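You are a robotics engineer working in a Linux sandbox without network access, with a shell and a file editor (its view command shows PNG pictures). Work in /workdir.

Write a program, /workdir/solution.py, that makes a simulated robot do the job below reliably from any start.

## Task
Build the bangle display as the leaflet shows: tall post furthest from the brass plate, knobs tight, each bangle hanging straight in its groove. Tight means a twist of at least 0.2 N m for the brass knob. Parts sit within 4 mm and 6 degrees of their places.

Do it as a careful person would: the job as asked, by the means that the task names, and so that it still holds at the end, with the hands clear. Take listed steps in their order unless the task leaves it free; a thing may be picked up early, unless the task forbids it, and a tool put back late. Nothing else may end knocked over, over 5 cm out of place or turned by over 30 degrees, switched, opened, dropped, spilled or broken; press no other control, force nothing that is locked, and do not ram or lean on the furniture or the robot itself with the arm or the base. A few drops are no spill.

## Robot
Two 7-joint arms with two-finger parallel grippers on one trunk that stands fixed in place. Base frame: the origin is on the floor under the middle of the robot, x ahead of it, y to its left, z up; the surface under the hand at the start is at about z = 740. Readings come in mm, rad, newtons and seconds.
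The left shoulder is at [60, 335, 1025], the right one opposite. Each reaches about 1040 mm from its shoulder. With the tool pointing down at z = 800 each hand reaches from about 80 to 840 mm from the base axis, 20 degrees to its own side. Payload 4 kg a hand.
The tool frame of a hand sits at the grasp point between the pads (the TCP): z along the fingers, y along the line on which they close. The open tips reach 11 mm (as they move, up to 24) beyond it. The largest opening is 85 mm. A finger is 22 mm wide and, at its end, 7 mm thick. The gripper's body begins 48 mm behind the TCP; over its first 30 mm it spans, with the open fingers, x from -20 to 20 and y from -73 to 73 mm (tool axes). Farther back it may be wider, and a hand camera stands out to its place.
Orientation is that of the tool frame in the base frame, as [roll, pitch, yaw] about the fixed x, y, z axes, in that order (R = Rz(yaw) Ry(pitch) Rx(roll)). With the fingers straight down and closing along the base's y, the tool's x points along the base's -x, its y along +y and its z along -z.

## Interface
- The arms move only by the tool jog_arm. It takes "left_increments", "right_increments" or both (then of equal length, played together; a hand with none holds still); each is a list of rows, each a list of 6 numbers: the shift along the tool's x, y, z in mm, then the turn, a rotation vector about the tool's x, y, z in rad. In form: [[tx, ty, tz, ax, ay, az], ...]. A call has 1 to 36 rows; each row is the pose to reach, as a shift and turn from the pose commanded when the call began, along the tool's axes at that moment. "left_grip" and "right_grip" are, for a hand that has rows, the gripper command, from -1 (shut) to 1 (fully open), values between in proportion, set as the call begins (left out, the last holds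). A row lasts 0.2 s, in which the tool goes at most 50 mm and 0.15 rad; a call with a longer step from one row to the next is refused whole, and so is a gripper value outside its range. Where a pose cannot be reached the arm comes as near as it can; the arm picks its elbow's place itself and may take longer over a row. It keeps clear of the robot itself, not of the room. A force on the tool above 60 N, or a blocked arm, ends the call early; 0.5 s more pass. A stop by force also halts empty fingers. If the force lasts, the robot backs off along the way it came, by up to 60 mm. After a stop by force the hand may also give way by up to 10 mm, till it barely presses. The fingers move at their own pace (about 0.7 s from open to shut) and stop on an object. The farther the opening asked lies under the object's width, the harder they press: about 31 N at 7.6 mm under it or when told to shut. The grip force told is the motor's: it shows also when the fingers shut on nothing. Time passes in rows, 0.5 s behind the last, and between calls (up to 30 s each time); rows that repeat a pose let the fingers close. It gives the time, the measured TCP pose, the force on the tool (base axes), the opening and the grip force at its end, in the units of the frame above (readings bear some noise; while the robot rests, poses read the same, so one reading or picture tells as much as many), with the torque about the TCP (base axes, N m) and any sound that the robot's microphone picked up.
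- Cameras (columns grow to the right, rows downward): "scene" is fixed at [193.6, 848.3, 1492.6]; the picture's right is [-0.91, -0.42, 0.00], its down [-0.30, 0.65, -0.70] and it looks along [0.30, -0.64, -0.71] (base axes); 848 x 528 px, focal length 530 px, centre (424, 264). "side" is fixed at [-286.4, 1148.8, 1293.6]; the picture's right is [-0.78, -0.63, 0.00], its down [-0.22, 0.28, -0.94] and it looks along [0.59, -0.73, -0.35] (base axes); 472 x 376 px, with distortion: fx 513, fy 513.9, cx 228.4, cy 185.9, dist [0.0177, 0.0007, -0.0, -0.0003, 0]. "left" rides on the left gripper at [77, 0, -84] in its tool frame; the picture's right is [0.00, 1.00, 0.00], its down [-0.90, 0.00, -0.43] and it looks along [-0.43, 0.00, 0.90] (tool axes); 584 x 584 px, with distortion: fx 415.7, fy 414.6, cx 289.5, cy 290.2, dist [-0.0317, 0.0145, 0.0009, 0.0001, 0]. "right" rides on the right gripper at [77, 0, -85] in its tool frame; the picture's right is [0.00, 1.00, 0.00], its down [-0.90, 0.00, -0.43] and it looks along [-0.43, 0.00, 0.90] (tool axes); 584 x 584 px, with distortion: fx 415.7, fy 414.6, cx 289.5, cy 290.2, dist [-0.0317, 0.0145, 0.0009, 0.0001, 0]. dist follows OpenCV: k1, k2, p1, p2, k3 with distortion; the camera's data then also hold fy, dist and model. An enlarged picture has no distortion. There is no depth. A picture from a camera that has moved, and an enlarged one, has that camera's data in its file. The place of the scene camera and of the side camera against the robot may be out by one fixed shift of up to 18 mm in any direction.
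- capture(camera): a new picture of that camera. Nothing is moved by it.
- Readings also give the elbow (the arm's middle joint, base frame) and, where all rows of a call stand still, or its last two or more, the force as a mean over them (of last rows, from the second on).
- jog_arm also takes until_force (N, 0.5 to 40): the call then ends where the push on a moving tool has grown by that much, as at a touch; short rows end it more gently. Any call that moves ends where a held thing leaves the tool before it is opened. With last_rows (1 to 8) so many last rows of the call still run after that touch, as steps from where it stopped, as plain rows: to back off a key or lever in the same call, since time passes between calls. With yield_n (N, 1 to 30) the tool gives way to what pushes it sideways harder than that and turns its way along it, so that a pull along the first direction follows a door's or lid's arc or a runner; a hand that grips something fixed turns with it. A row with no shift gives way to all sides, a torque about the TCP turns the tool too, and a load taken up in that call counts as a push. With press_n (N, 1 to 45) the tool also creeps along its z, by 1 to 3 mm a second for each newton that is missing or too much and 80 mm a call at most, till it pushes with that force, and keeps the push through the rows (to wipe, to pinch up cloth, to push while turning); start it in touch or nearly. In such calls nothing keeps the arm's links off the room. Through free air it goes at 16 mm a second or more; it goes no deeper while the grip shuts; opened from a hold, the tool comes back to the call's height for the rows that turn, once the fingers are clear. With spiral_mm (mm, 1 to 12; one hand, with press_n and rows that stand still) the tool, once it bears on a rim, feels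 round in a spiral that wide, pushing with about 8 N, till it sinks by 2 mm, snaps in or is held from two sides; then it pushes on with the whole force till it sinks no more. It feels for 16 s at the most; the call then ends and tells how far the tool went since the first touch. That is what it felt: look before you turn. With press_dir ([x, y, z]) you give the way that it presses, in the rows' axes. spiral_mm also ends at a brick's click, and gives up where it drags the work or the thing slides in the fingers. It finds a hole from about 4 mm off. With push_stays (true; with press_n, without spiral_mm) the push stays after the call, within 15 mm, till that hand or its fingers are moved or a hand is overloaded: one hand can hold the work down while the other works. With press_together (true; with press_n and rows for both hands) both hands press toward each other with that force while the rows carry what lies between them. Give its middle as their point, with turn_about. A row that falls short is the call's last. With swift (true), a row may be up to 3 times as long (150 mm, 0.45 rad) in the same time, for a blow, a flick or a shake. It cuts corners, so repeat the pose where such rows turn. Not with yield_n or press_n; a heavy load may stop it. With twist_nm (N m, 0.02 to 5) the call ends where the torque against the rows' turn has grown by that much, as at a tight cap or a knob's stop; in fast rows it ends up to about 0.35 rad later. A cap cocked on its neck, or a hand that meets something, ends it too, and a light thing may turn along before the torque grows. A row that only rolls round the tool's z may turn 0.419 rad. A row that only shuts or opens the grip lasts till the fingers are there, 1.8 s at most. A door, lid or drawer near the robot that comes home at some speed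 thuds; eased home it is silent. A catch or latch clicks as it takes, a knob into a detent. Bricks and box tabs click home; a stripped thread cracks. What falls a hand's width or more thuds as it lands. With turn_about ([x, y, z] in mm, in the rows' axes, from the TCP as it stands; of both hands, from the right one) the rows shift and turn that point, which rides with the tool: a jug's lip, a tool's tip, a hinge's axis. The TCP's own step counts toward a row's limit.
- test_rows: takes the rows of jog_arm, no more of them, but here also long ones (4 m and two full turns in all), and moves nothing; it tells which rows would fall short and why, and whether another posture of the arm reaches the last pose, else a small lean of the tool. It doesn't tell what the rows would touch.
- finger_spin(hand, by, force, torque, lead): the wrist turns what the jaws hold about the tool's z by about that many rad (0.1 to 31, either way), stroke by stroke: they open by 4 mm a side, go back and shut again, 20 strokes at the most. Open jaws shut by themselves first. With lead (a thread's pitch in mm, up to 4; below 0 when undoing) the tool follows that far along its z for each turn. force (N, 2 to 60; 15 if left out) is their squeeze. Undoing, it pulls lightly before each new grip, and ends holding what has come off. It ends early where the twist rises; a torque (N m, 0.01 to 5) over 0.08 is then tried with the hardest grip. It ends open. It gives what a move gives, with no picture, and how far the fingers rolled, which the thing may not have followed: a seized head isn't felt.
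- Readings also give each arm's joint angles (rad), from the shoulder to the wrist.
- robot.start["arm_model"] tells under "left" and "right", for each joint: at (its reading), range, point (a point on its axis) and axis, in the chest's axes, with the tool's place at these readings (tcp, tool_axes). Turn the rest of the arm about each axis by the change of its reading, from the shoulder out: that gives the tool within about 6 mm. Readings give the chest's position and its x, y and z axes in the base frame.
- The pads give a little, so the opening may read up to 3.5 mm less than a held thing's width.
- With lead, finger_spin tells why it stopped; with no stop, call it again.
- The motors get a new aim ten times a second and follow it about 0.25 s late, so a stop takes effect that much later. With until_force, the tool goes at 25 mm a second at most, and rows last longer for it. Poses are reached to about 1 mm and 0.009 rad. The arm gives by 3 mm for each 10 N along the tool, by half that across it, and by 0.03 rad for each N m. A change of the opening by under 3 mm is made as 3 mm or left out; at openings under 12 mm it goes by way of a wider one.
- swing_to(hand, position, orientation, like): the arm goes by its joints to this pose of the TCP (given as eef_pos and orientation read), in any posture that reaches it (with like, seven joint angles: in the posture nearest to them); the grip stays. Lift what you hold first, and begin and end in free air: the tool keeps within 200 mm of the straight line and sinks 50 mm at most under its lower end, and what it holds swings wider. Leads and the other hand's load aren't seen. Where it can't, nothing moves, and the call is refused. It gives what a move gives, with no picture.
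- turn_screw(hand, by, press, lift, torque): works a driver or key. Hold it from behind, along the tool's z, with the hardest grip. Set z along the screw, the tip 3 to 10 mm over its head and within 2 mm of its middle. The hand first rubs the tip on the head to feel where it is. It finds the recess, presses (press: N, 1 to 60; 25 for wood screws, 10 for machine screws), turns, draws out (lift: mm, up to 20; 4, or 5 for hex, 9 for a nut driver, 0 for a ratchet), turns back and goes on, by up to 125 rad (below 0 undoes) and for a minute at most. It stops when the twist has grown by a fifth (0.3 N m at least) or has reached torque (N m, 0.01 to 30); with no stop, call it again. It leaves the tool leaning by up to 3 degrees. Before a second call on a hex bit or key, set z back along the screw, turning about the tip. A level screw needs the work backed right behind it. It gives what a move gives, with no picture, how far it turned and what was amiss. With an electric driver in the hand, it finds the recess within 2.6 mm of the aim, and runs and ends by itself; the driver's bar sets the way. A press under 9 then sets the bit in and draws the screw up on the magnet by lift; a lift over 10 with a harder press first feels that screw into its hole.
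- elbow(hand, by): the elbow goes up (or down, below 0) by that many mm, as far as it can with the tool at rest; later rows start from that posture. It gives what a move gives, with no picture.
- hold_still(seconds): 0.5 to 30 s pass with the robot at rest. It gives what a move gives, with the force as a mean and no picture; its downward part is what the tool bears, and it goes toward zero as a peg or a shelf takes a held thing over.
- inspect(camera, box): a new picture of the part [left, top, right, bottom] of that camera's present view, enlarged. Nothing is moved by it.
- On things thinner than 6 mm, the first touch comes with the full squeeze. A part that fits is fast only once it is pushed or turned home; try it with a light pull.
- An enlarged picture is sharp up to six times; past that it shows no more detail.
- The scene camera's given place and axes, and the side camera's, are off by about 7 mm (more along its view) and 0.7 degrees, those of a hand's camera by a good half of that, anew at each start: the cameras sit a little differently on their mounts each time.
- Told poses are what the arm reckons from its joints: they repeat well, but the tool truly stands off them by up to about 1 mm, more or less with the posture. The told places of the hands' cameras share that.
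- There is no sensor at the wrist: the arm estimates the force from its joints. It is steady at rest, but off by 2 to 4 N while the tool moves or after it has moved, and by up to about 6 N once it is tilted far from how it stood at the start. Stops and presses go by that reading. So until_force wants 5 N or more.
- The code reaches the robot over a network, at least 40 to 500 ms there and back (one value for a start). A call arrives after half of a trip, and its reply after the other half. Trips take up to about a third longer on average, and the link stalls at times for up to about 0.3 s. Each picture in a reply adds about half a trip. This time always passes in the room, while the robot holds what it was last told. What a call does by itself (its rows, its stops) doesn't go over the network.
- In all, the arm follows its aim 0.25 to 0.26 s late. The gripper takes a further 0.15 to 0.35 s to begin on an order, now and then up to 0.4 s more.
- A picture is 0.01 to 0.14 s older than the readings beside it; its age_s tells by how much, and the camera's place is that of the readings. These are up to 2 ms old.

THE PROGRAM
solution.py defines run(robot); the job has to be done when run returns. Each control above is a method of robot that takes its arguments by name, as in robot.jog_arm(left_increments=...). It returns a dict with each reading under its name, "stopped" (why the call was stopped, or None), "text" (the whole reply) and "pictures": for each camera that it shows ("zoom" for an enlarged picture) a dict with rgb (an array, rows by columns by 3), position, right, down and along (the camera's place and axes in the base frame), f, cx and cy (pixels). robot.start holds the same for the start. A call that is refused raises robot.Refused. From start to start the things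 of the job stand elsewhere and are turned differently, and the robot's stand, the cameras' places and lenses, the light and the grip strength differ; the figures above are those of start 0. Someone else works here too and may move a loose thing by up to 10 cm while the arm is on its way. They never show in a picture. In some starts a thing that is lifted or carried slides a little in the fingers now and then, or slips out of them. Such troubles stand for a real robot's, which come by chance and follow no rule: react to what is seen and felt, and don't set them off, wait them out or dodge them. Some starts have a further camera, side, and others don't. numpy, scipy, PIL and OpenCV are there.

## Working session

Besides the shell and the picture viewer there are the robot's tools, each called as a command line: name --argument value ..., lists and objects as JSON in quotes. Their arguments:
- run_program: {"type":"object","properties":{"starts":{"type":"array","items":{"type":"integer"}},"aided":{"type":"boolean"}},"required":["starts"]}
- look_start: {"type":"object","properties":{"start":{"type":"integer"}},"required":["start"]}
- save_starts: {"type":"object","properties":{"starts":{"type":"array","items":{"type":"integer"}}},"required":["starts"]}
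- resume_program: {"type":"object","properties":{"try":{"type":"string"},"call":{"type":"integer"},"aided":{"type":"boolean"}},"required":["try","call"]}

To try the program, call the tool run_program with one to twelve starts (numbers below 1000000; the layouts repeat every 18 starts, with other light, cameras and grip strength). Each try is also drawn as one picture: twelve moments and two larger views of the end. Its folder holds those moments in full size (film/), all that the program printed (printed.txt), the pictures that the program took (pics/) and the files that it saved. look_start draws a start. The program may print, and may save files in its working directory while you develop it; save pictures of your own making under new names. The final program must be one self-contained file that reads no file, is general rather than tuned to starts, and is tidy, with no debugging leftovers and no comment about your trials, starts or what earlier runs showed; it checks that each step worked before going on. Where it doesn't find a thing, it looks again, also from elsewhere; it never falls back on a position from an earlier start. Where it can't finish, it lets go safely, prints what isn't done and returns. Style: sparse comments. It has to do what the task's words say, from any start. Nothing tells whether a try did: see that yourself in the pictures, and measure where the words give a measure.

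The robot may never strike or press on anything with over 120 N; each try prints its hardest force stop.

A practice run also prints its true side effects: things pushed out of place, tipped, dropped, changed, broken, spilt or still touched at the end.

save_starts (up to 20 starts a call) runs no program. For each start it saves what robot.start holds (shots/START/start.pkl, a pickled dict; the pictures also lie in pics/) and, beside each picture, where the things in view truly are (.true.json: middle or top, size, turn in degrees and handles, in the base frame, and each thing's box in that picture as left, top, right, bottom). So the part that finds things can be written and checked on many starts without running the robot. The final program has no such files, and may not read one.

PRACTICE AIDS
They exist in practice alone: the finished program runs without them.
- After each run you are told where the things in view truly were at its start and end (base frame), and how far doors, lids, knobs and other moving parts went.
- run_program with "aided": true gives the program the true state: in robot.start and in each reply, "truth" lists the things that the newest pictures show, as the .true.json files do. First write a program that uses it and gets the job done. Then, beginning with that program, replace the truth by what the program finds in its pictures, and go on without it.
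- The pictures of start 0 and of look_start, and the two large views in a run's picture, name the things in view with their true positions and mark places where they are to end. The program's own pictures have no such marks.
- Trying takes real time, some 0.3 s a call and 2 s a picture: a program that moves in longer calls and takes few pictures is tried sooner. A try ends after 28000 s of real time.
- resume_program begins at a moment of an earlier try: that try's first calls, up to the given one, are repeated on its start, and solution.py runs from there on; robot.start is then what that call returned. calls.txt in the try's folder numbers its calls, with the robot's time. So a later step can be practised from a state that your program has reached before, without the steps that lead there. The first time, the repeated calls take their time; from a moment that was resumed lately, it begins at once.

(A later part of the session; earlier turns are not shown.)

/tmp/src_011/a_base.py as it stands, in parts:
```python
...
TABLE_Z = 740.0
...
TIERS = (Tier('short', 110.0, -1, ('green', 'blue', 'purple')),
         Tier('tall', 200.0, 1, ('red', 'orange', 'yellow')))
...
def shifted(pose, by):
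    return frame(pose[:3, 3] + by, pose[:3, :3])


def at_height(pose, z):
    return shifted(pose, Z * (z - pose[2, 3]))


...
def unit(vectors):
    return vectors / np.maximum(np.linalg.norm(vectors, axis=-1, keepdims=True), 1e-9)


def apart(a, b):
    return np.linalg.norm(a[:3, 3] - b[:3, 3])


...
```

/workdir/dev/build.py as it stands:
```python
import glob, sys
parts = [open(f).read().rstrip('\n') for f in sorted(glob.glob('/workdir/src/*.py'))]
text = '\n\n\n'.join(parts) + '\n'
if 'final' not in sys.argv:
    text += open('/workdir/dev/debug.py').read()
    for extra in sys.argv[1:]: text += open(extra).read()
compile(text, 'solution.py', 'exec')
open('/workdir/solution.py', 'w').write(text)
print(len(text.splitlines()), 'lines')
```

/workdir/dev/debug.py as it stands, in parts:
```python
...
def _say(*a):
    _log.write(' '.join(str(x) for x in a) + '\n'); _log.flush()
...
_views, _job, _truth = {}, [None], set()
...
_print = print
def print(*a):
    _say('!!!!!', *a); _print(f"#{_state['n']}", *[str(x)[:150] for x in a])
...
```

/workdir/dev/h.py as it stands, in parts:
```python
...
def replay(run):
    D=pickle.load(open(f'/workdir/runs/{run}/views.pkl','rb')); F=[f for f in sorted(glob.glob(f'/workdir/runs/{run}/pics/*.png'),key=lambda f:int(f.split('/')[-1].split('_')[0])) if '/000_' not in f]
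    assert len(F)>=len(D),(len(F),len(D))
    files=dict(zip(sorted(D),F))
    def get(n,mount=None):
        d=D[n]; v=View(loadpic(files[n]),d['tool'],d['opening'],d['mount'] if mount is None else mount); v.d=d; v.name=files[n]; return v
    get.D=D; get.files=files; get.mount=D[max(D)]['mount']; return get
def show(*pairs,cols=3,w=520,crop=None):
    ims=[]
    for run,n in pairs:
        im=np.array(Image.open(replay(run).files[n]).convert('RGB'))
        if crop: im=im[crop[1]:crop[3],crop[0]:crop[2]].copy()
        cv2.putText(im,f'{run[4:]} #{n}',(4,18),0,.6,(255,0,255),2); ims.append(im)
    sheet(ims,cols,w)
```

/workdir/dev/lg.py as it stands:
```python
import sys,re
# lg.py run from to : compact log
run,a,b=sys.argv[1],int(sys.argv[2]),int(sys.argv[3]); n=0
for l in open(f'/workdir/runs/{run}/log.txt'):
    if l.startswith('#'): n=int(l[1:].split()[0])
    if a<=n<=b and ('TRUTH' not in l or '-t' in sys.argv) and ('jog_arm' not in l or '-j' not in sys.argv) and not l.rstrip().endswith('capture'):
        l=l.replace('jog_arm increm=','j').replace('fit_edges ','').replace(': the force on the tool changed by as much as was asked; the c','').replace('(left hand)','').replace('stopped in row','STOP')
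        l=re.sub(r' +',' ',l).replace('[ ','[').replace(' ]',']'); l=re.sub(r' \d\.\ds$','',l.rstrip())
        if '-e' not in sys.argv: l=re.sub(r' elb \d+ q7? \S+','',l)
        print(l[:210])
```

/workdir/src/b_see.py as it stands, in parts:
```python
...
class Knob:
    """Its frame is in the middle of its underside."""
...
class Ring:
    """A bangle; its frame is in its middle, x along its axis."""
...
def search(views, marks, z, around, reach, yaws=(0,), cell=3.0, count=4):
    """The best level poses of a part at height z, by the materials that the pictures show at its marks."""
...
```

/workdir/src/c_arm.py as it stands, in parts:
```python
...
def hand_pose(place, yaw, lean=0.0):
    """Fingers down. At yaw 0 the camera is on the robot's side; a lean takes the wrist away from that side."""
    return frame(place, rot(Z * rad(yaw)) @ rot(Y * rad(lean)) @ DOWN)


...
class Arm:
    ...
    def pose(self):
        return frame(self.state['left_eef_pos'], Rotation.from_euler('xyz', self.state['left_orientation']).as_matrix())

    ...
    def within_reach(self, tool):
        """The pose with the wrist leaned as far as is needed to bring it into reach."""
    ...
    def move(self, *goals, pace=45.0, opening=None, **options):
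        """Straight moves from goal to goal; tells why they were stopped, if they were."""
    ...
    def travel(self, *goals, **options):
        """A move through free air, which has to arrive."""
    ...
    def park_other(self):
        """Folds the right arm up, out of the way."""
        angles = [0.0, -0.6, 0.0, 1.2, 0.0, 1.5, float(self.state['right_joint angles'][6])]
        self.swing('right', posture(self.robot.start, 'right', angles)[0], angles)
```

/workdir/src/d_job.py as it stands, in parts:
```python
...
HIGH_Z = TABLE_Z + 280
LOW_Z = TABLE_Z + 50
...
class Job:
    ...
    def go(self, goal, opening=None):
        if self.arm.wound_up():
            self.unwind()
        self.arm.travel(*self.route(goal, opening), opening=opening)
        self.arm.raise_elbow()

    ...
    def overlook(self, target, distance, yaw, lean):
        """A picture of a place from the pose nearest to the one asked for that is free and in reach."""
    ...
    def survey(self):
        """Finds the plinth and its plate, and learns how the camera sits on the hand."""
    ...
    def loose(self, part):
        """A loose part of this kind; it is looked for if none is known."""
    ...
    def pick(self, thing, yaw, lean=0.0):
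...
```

```bash
cd /workdir; python3 dev/lg.py 012_start25 86 104 -t | grep -v "bangle" | cut -c1-130; echo; python3 dev/lg.py 012_start31 158 168 -t -j| grep -v bangle| cut -c1-130; python3 dev/lg.py 012_start31 160 160; echo; python3 dev/lg.py 012_start26 262 267 | cut -c1-130; grep -n "red q" runs/012_start26/log.txt | head -4 | cut -c1-100; cd dev; python3 - <<'E'
from h import *
g=replay('012_start31'); a=[n for n in g.D if n>160][:2]
g=replay('012_start25'); b=[n for n in g.D if n>88][:2]
g=replay('012_start22'); c=[n for n in g.D if n>59][:2]
g=replay('012_start23'); d=[n for n in g.D if n>30]
show(('012_start31',a[0]),('012_start25',b[0]),('012_start22',c[0]),('012_start23',d[0]),('012_start20',153),('012_start23',d[-1]),cols=3,w=480)
E
```

```text
#86 158.1 j8 until_=7 -> [484. 590.5 774.8] yaw 172 lean 0 off [0.7 -0.9 0.7] F [-0.8 1.1 1.9] o 52.4
#87 160.3 j1 grip=-1.0 -> [484.2 591.1 775.2] yaw 172 lean 0 off [0.9 -0.3 1.1] F [-0.4 0.9 3.9] o 40.0
#88 162.0 j5 -> [484.1 590.8 835.] yaw 172 lean 0 off [0. 0. 0.] F [-1.9 0.9 -2.7] o 29.6 STOP 5 : the held thing left the tool; t
!!!!! the tall bar: it slipped out of the fingers
#89 163.9 j1 grip=1.0 -> [484.2 590.7 834.8] yaw 172 lean 0 off [0.1 -0.1 -0.2] F [-1.4 0.7 -1.9] o 85.2
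#90 166.4 j8 -> [484.2 589.7 1070.8] yaw 172 lean 0 off [0. -1. 0.8] F [-2.3 2. -0.3] o 85.2
#91 170.5 j16 -> [483.9 598. 1012.9] yaw 90 lean 20 off [-0.1 -0.3 -0.1] F [-0.3 1.4 -0.6] o 85.2
 TRUTH velvet bar (483.0, 598.0, 758.0) 177.0 0
#93 175.0 j15 -> [476.4 591.1 1013.5] yaw 180 lean 20 off [-0.1 0.3 0.5] F [-0.9 0.6 -0.5] o 85.2
 search wood 1.79@484,595 1.53@692,555 1.32@692,379 1.16@716,379 1.06@704,579
 Bar q 0.83 (483.1 595.2 758.2) yaw 177.2 tilt 0.3 d [0.9 -0.4 -5.8] [0.2 0.1 1.2]
 Bar q 0.22 (691.2 551.6 765.8) yaw 89.6 tilt 6.1 d [-3.2 0.7 1.8] [6.1 0.5 1.5]
#95 177.8 j6 grip=0.22 -> [483.3 595.2 880.5] yaw 177 lean 0 off [0.2 0. -0.2] F [-2.7 1. -0.9] o 52.4
 Bar q 0.80 (482.8 595.2 758.4) yaw 177.2 tilt 0.2 d [0.4 0. 0.2] [-0.3 0.1 -0.]
#97 180.0 j3 -> [482.7 594.5 806.8] yaw 177 lean 0 off [-0.1 -0.7 -0.1] F [-1.6 0.7 -0.1] o 52.4
#98 181.9 j8 until_=7 -> [483.2 595.1 795.] yaw 177 lean 0 off [0. 0. 0.] F [0.4 1.2 2.5] o 52.4 STOP 5
#99 183.3 j2 -> [482.4 594.9 806.5] yaw 177 lean 0 off [-0.4 -0.3 -0.4] F [-2.4 0.7 -0.4] o 52.4
!!!!! the tall bar: the fingers met something at the bar
#100 184.8 j3 grip=0.22 -> [483.1 595.4 880.9] yaw 177 lean 0 off [0.3 0.2 0.] F [0.7 0.7 -0.7] o 52.4
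 TRUTH velvet bar (540.0, 614.0, 758.0) 177.0 0
 Bar q 0.24 (482.2 588.5 752.7) yaw -178.5 tilt 6.6 d [0.2 6.7 -5.7] [6.6 0.6 4.3]
!!!!! the tall bar: the bar is not where it was
#102 189.7 j16 -> [429.7 344.1 1049.] yaw 90 lean 10 off [-0.3 1.1 0.3] F [-1.2 1.2 -1.5] o 52.4
 search wood 1.30@534,606 1.25@674,378 1.12@674,354 1.02@518,174 0.98@526,574
#104 192.3 j5 -> [379.6 229.8 1049.2] yaw 90 lean 10 off [-0.4 0.4 0.5] F [-0.8 1. 0.5] o 52.4

!!!!! the tall knob: it slipped out of the fingers
 search brass 0.81@432,395 0.33@600,457 0.27@622,457 0.23@528,557 0.22@504,189
 Knob q 0.66 (431.4 393.9 770.0) yaw 0.0 tilt 0.0 d [-0.5 -1.3 -0.] [-0. 0. 0.]
 Knob q 0.96 (431.3 394.1 770.1) yaw 0.0 tilt 0.0 d [-0.1 0.3 0.1] [-0. -0. 0.]
#160 327.4 j3 -> [432.5 395.2 831.2] yaw 180 lean 0 off [0. 0. 0.] F [-0.3 0. -0.7] o 0.0 STOP 3 : the held thing left the tool; the commanded pose is now the
!!!!! the tall knob: it slipped out of the fingers

#262 583.6 j23 until_=8 -> [623.1 55.2 1018.9] yaw 175 lean 15 off [0.4 0. -0.4] F [0.3 -0.9 -0.1] o 9.9
#263 584.9 j3 -> [623.1 54.7 1008.6] yaw 175 lean 15 off [0.4 -0.5 -0.4] F [0. 0.2 0.2] o 9.9
#264 586.1 j1 grip=-0.53 -> [623.1 54.7 1008.6] yaw 175 lean 15 off [0.4 -0.5 -0.4] F [-0.1 0.3 0.3] o 19.7
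#265 587.4 j3 -> [609.3 56.5 1057.] yaw 175 lean 15 off [-0.2 -0.1 -0.3] F [-0.1 -0.6 0.7] o 19.7
 fit_ring red q 0.89 (636.6 54.2 952.2) yaw -94.7 tilt 1.1 d [0.5 0.1 -0.] [0. -0.7 0.2]
===== the red bangle at the left
!!!!! the red bangle at the left: the hand has no room there
!!!!! the red bangle at the left: the hand has no room there
!!!!! the red bangle at the left: the hand has no room there
!!!!! the red bangle at the left: the hand has no room there
#267 588.7 j2 -> [609.7 56.4 1070.4] yaw 175 lean 15 off [0.4 -0.1 0.4] F [-0.1 -0.1 0.2] o 19.7
!!!!! Not done: the red bangle at the left, the blue bangle at the right, the blue bangle at the left, the orange bangle at the ri
342:    fit_ring red q 0.98 (409.6 -184.7 786.0) yaw 100.5 tilt 1.1 d [-0.6 -3.4  0. ] [ 0.  -1.1 -1
343:    fit_ring red q 0.97 (410.2 -184.7 786.0) yaw 100.6 tilt 0.8 d [ 3.6 16.6  0. ] [ 0.  -0.8 -1
344:    fit_ring red q 0.68 (550.9 -281.2 786.0) yaw 114.0 tilt 0.1 d [ 1.5 12.8  0. ] [  0.    0.1 
421:    fit_ring red q 0.95 (410.6 -183.7 786.0) yaw 101.6 tilt 0.9 d [ 0.8 -1.1  0. ] [0.  0.2 1. ]
```

View /tmp/m1.png

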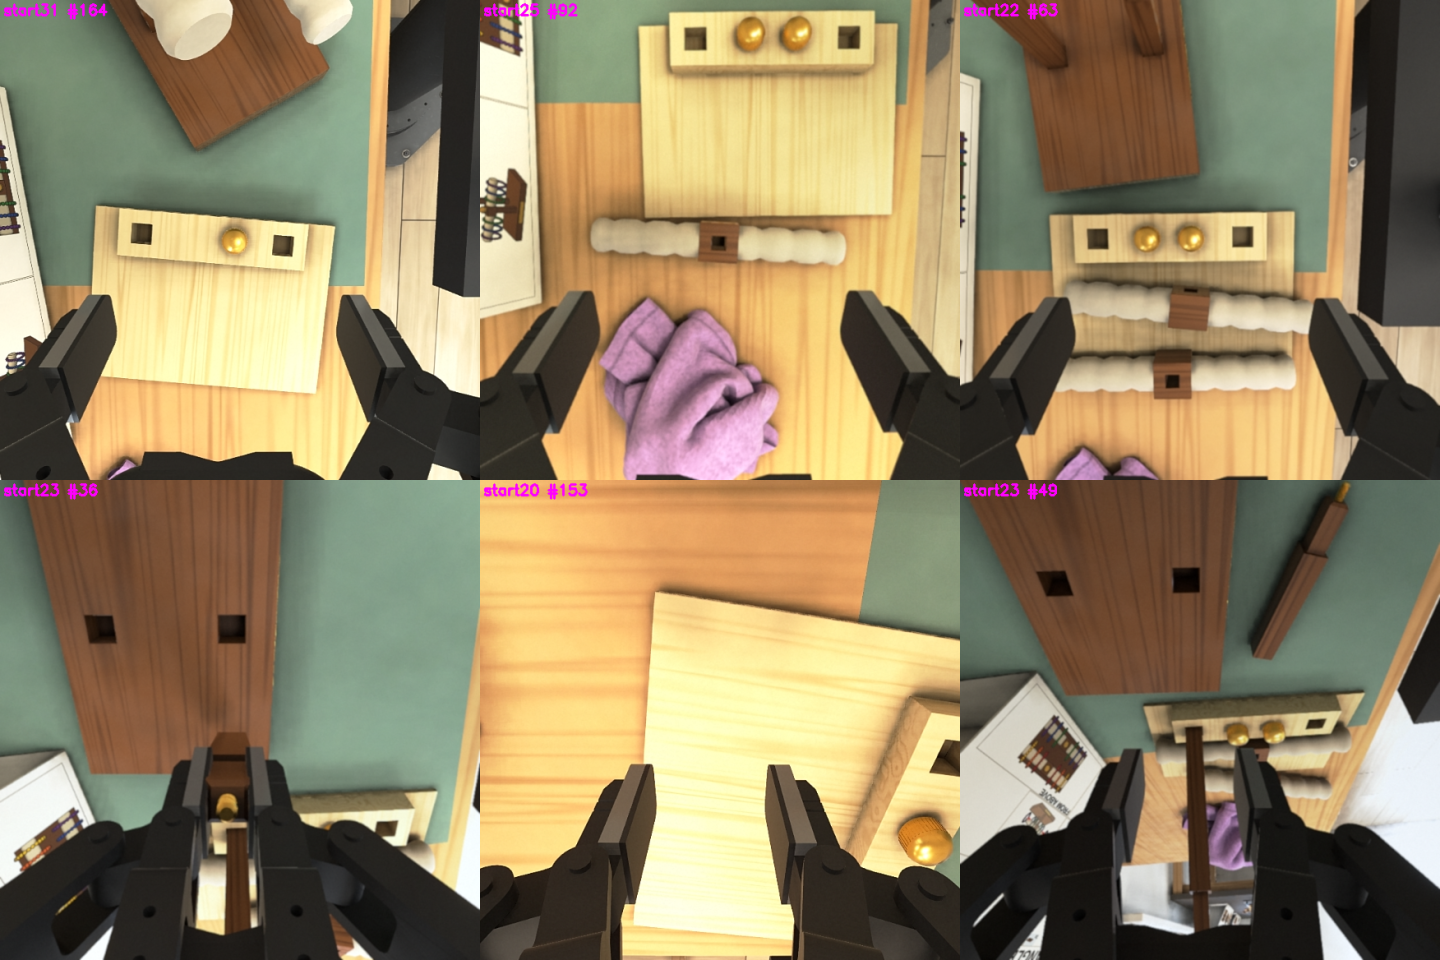

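```bash
cd /workdir; cp -r src /tmp/src_012
cat > dev/e_drop.py <<'E'


def run(robot):
    J = _job[0] = Job(robot); arm = J.arm
    try:
        arm.park_other(); J.survey()
        rng = np.random.default_rng(int(J.plinth[0, 3] * 100))
        def drop(thing, yaw, lean, target, z, tilt):
            J.pick(thing, yaw, lean)
            here = arm.pose[:3, 3]; place = here + rng.uniform(0.3, 1.0) * (target - here); place[2] = z
            tool = hand_pose(place, yaw, tilt)
            J.go(tool); arm.holding = None
            arm.move(shifted(tool, 60 * unit((target - here) * (1, 1, 0))), opening=85, pace=25)
            J.load = None; J.things.remove(thing)
            _say('DROPPED', thing.part.kind, place)
            arm.travel(arm.within_reach(at_height(arm.pose, HIGH_Z + 50)))
            place[2] = TABLE_Z
            views = [J.overlook(place, 380, y, 20) for y in (90, 180)]
            if thing.part.kind == 'knob':
                fits = [f for z in (743, 770) for f in search(views, Knob.marks, z, place, 220, (0,), 2, 3)]
                fits = [f for f in fits if all(apart(f.pose, t.pose) > 25 for t in J.things if t.part.kind == 'knob')]
                best = max(fits, key=lambda f: f.quality); _say('KNOB AT', best.pose[:3, 3], best.quality)
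                J.floor = LOW_Z
                for y in (180, 90):
                    J.overlook(best.pose[:3, 3] + 10 * Z, 230, y, 0)
        mid = J.plinth[:3, 3]
        for k in range(2):
            for job in (lambda: drop(J.loose(Knob()), 180, 0, mid, rng.uniform(830, 950), rng.uniform(0, 45) * k),):
                try: job()
                except Trouble as t: print(t)
        for tier in TIERS:
            try: drop(J.posts[tier], 90, 0, mid, tier.length + 26 + rng.uniform(800, 830), 0)
            except Trouble as t: print(t)
        for colour, reach in (('green', 0.15), ('red', 1), ('yellow', 0.6)):
            try:
                t = J.loose(Ring(colour)); drop(t, 180, 25, t.pose[:3, 3] + reach * (mid - t.pose[:3, 3]), rng.uniform(920, 1000), 20)
            except Trouble as t: print(t)
    except Exception:
        _say(_tb.format_exc()); _print(_tb.format_exc()[-500:])
E
python3 dev/build.py dev/e_drop.py
```

```text
1539 lines
```

run_program --starts '[36,37,39,43,46]' --aided true

```text
start 36: the program ran to its end; ended at 69 s after 42 calls; force stops 0; side effects: display tall post is still touched; picture: runs/013_start36/film.png
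truly, at the start (base frame, mm): display plinth middle [450.0, 183.0, 755.0], turned -68.0 degrees; short post middle [352.0, 404.0, 828.0], turned -89.0 degrees; velvet bar middle [425.0, 554.0, 764.0], turned 1.0 degrees; green chunky bangle middle [368.0, -141.0, 786.0], turned -92.0 degrees; green chunky bangle middle [471.0, -177.0, 786.0], turned -92.0 degrees; blue chunky bangle middle [475.0, -81.0, 786.0], turned -92.0 degrees; blue chunky bangle middle [372.0, -47.0, 786.0], turned -92.0 degrees; purple chunky bangle middle [366.0, -205.0, 786.0], turned -92.0 degrees; purple chunky bangle middle [473.0, -115.0, 786.0], turned -92.0 degrees; tall post middle [502.0, 405.0, 873.0], turned -89.0 degrees; velvet bar middle [426.0, 479.0, 764.0], turned 1.0 degrees; red chunky bangle middle [371.0, -79.0, 786.0], turned -92.0 degrees; red chunky bangle middle [470.0, -209.0, 786.0], turned -92.0 degrees; orange chunky bangle middle [472.0, -146.0, 786.0], turned -92.0 degrees; orange chunky bangle middle [367.0, -173.0, 786.0], turned -92.0 degrees; yellow chunky bangle middle [476.0, -49.0, 786.0], turned -92.0 degrees
truly, at the end (base frame, mm): display plinth middle [450.0, 183.0, 755.0], turned -68.0 degrees; short post middle [398.0, 294.0, 849.0], turned -89.0 degrees; velvet bar middle [425.0, 554.0, 764.0], turned 1.0 degrees; green chunky bangle middle [368.0, -141.0, 786.0], turned -92.0 degrees; green chunky bangle middle [471.0, -177.0, 786.0], turned -92.0 degrees; blue chunky bangle middle [475.0, -81.0, 786.0], turned -92.0 degrees; blue chunky bangle middle [372.0, -47.0, 786.0], turned -92.0 degrees; purple chunky bangle middle [366.0, -205.0, 786.0], turned -92.0 degrees; purple chunky bangle middle [473.0, -115.0, 786.0], turned -92.0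 degrees; tall post middle [502.0, 405.0, 1038.0], turned -89.0 degrees; velvet bar middle [426.0, 479.0, 764.0], turned 1.0 degrees; red chunky bangle middle [371.0, -79.0, 786.0], turned -92.0 degrees; red chunky bangle middle [470.0, -209.0, 786.0], turned -92.0 degrees; orange chunky bangle middle [472.0, -146.0, 786.0], turned -92.0 degrees; orange chunky bangle middle [367.0, -173.0, 786.0], turned -92.0 degrees; yellow chunky bangle middle [476.0, -49.0, 786.0], turned -92.0 degrees
#15 the hand has no room there
#15 the hand has no room there
#36 swing_to was refused: it found no way there; nothing moved
#38 swing_to was refused: it found no way there; nothing moved
#40 swing_to was refused: it found no way there; nothing moved
#42 swing_to was refused: it found no way there; nothing moved

start 37: the program ran to its end; ended at 132 s after 82 calls; force stops 0; side effects: none; picture: runs/013_start37/film.png
truly, at the start (base frame, mm): display plinth middle [579.0, 141.0, 755.0], turned -82.0 degrees; short post middle [415.0, 367.0, 828.0], turned -95.0 degrees; velvet bar middle [554.0, 494.0, 764.0], turned 174.0 degrees; green chunky bangle middle [456.0, -185.0, 786.0], turned -85.0 degrees; green chunky bangle middle [563.0, -209.0, 786.0], turned -85.0 degrees; blue chunky bangle middle [555.0, -113.0, 786.0], turned -85.0 degrees; blue chunky bangle middle [449.0, -90.0, 786.0], turned -85.0 degrees; purple chunky bangle middle [461.0, -249.0, 786.0], turned -85.0 degrees; purple chunky bangle middle [558.0, -146.0, 786.0], turned -85.0 degrees; tall post middle [564.0, 353.0, 873.0], turned -95.0 degrees; velvet bar middle [497.0, 434.0, 764.0], turned -5.0 degrees; red chunky bangle middle [451.0, -122.0, 786.0], turned -85.0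 degrees; red chunky bangle middle [565.0, -240.0, 786.0], turned -85.0 degrees; orange chunky bangle middle [560.0, -178.0, 786.0], turned -85.0 degrees; orange chunky bangle middle [459.0, -217.0, 786.0], turned -85.0 degrees; yellow chunky bangle middle [553.0, -81.0, 786.0], turned -85.0 degrees
truly, at the end (base frame, mm): display plinth middle [579.0, 141.0, 755.0], turned -82.0 degrees; short post middle [515.0, 233.0, 849.0], turned -94.0 degrees; velvet bar middle [554.0, 494.0, 764.0], turned 174.0 degrees; green chunky bangle middle [484.0, -117.0, 797.0], turned -107.0 degrees; green chunky bangle middle [562.0, -208.0, 786.0], turned -86.0 degrees; blue chunky bangle middle [555.0, -111.0, 786.0], turned -86.0 degrees; blue chunky bangle middle [449.0, -87.0, 786.0], turned -86.0 degrees; purple chunky bangle middle [461.0, -248.0, 786.0], turned -86.0 degrees; purple chunky bangle middle [558.0, -146.0, 786.0], turned -86.0 degrees; tall post middle [528.0, 382.0, 788.0], turned -143.0 degrees; velvet bar middle [497.0, 434.0, 764.0], turned -6.0 degrees; red chunky bangle middle [590.0, 168.0, 776.0], turned -85.0 degrees; red chunky bangle middle [565.0, -240.0, 786.0], turned -86.0 degrees; orange chunky bangle middle [560.0, -178.0, 786.0], turned -86.0 degrees; orange chunky bangle middle [459.0, -216.0, 786.0], turned -86.0 degrees; yellow chunky bangle middle [593.0, 120.0, 782.0], turned -87.0 degrees
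#15 the hand has no room there
#15 the hand has no room there

start 39: the program ran to its end; ended at 145 s after 82 calls; force stops 0; side effects: none; picture: runs/013_start39/film.png
truly, at the start (base frame, mm): display plinth middle [569.0, 133.0, 755.0], turned -97.0 degrees; short post middle [428.0, 351.0, 828.0], turned -84.0 degrees; velvet bar middle [469.0, 528.0, 764.0], turned 23.0 degrees; green chunky bangle middle [472.0, -202.0, 786.0], turned -90.0 degrees; green chunky bangle middle [576.0, -234.0, 786.0], turned -90.0 degrees; blue chunky bangle middle [576.0, -138.0, 786.0], turned -90.0 degrees; blue chunky bangle middle [473.0, -107.0, 786.0], turned -90.0 degrees; purple chunky bangle middle [472.0, -266.0, 786.0], turned -90.0 degrees; purple chunky bangle middle [576.0, -172.0, 786.0], turned -90.0 degrees; tall post middle [577.0, 366.0, 873.0], turned -84.0 degrees; velvet bar middle [495.0, 433.0, 764.0], turned 6.0 degrees; red chunky bangle middle [472.0, -139.0, 786.0], turned -90.0 degrees; red chunky bangle middle [576.0, -266.0, 786.0], turned -90.0 degrees; orange chunky bangle middle [576.0, -204.0, 786.0], turned -90.0 degrees; orange chunky bangle middle [472.0, -234.0, 786.0], turned -90.0 degrees; yellow chunky bangle middle [577.0, -106.0, 786.0], turned -90.0 degrees
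truly, at the end (base frame, mm): display plinth middle [569.0, 133.0, 755.0], turned -97.0 degrees; short post middle [543.0, 170.0, 849.0], turned -96.0 degrees; velvet bar middle [469.0, 528.0, 764.0], turned 23.0 degrees; green chunky bangle middle [525.0, -148.0, 806.0], turned -86.0 degrees; green chunky bangle middle [576.0, -234.0, 786.0], turned -90.0 degrees; blue chunky bangle middle [576.0, -137.0, 786.0], turned -90.0 degrees; blue chunky bangle middle [472.0, -107.0, 786.0], turned -90.0 degrees; purple chunky bangle middle [472.0, -265.0, 786.0], turned -90.0 degrees; purple chunky bangle middle [576.0, -172.0, 786.0], turned -90.0 degrees; tall post middle [574.0, 288.0, 863.0], turned -94.0 degrees; velvet bar middle [495.0, 433.0, 764.0], turned 6.0 degrees; red chunky bangle middle [592.0, 144.0, 776.0], turned 13.0 degrees; red chunky bangle middle [576.0, -266.0, 786.0], turned -90.0 degrees; orange chunky bangle middle [576.0, -204.0, 786.0], turned -90.0 degrees; orange chunky bangle middle [472.0, -233.0, 786.0], turned -90.0 degrees; yellow chunky bangle middle [581.0, 8.0, 776.0], turned -98.0 degrees
#15 the hand has no room there
#15 the hand has no room there

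start 43: the program ran to its end; ended at 135 s after 84 calls; force stops 0; side effects: none; picture: runs/013_start43/film.png
truly, at the start (base frame, mm): display plinth middle [491.0, 145.0, 755.0], turned -107.0 degrees; short post middle [356.0, 395.0, 828.0], turned -89.0 degrees; velvet bar middle [484.0, 593.0, 761.0], turned 172.0 degrees; green chunky bangle middle [389.0, -148.0, 786.0], turned -91.0 degrees; green chunky bangle middle [492.0, -182.0, 786.0], turned -91.0 degrees; blue chunky bangle middle [494.0, -86.0, 786.0], turned -91.0 degrees; blue chunky bangle middle [390.0, -54.0, 786.0], turned -91.0 degrees; purple chunky bangle middle [388.0, -212.0, 786.0], turned -91.0 degrees; purple chunky bangle middle [493.0, -120.0, 786.0], turned -91.0 degrees; tall post middle [506.0, 397.0, 873.0], turned -89.0 degrees; velvet bar middle [430.0, 471.0, 764.0], turned 1.0 degrees; red chunky bangle middle [390.0, -86.0, 786.0], turned -91.0 degrees; red chunky bangle middle [492.0, -214.0, 786.0], turned -91.0 degrees; orange chunky bangle middle [493.0, -152.0, 786.0], turned -91.0 degrees; orange chunky bangle middle [388.0, -180.0, 786.0], turned -91.0 degrees; yellow chunky bangle middle [494.0, -54.0, 786.0], turned -91.0 degrees
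truly, at the end (base frame, mm): display plinth middle [491.0, 145.0, 755.0], turned -107.0 degrees; short post middle [413.0, 290.0, 818.0], turned -90.0 degrees; velvet bar middle [484.0, 593.0, 761.0], turned 172.0 degrees; green chunky bangle middle [411.0, -123.0, 801.0], turned -42.0 degrees; green chunky bangle middle [492.0, -181.0, 786.0], turned -91.0 degrees; blue chunky bangle middle [494.0, -85.0, 786.0], turned -91.0 degrees; blue chunky bangle middle [391.0, -53.0, 786.0], turned -91.0 degrees; purple chunky bangle middle [387.0, -210.0, 786.0], turned -91.0 degrees; purple chunky bangle middle [494.0, -119.0, 786.0], turned -91.0 degrees; tall post middle [498.0, 70.0, 781.0], turned 77.0 degrees; velvet bar middle [430.0, 471.0, 764.0], turned 1.0 degrees; red chunky bangle middle [359.0, 103.0, 760.0], turned -19.0 degrees; red chunky bangle middle [491.0, -213.0, 786.0], turned -91.0 degrees; orange chunky bangle middle [493.0, -151.0, 786.0], turned -91.0 degrees; orange chunky bangle middle [388.0, -178.0, 786.0], turned -91.0 degrees; yellow chunky bangle middle [625.0, 141.0, 745.0], turned 58.0 degrees
#15 the hand has no room there
#15 the hand has no room there

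start 46: the program ran to its end; ended at 148 s after 82 calls; force stops 0; side effects: none; picture: runs/013_start46/film.png
truly, at the start (base frame, mm): display plinth middle [550.0, 178.0, 755.0], turned -109.0 degrees; short post middle [434.0, 403.0, 828.0], turned -84.0 degrees; velvet bar middle [494.0, 560.0, 764.0], turned 6.0 degrees; green chunky bangle middle [434.0, -139.0, 786.0], turned -88.0 degrees; green chunky bangle middle [539.0, -168.0, 786.0], turned -88.0 degrees; blue chunky bangle middle [537.0, -72.0, 786.0], turned -88.0 degrees; blue chunky bangle middle [432.0, -44.0, 786.0], turned -88.0 degrees; purple chunky bangle middle [436.0, -203.0, 786.0], turned -88.0 degrees; purple chunky bangle middle [537.0, -105.0, 786.0], turned -88.0 degrees; tall post middle [584.0, 418.0, 873.0], turned -84.0 degrees; velvet bar middle [502.0, 485.0, 764.0], turned 6.0 degrees; red chunky bangle middle [433.0, -76.0, 786.0], turned -88.0 degrees; red chunky bangle middle [540.0, -200.0, 786.0], turned -88.0 degrees; orange chunky bangle middle [538.0, -137.0, 786.0], turned -88.0 degrees; orange chunky bangle middle [435.0, -171.0, 786.0], turned -88.0 degrees; yellow chunky bangle middle [536.0, -40.0, 786.0], turned -88.0 degrees
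truly, at the end (base frame, mm): display plinth middle [550.0, 178.0, 755.0], turned -109.0 degrees; short post middle [520.0, 236.0, 849.0], turned -85.0 degrees; velvet bar middle [494.0, 560.0, 764.0], turned 6.0 degrees; green chunky bangle middle [496.0, -78.0, 803.0], turned -108.0 degrees; green chunky bangle middle [539.0, -167.0, 786.0], turned -89.0 degrees; blue chunky bangle middle [537.0, -70.0, 786.0], turned -89.0 degrees; blue chunky bangle middle [432.0, -44.0, 786.0], turned -89.0 degrees; purple chunky bangle middle [436.0, -201.0, 786.0], turned -89.0 degrees; purple chunky bangle middle [537.0, -105.0, 786.0], turned -89.0 degrees; tall post middle [566.0, 115.0, 781.0], turned 54.0 degrees; velvet bar middle [502.0, 485.0, 764.0], turned 6.0 degrees; red chunky bangle middle [475.0, 32.0, 761.0], turned -109.0 degrees; red chunky bangle middle [540.0, -199.0, 786.0], turned -89.0 degrees; orange chunky bangle middle [538.0, -137.0, 786.0], turned -89.0 degrees; orange chunky bangle middle [435.0, -169.0, 786.0], turned -89.0 degrees; yellow chunky bangle middle [562.0, 147.0, 796.0], turned -160.0 degrees
#15 the hand has no room there
#15 the hand has no room there
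```

```bash
cd /workdir && ls && wc -l src/*.py
```

```text
dev
pics
runs
shots
solution.py
src
start0
  112 src/a_base.py
  537 src/b_see.py
  216 src/c_arm.py
  570 src/d_job.py
 1435 total
```

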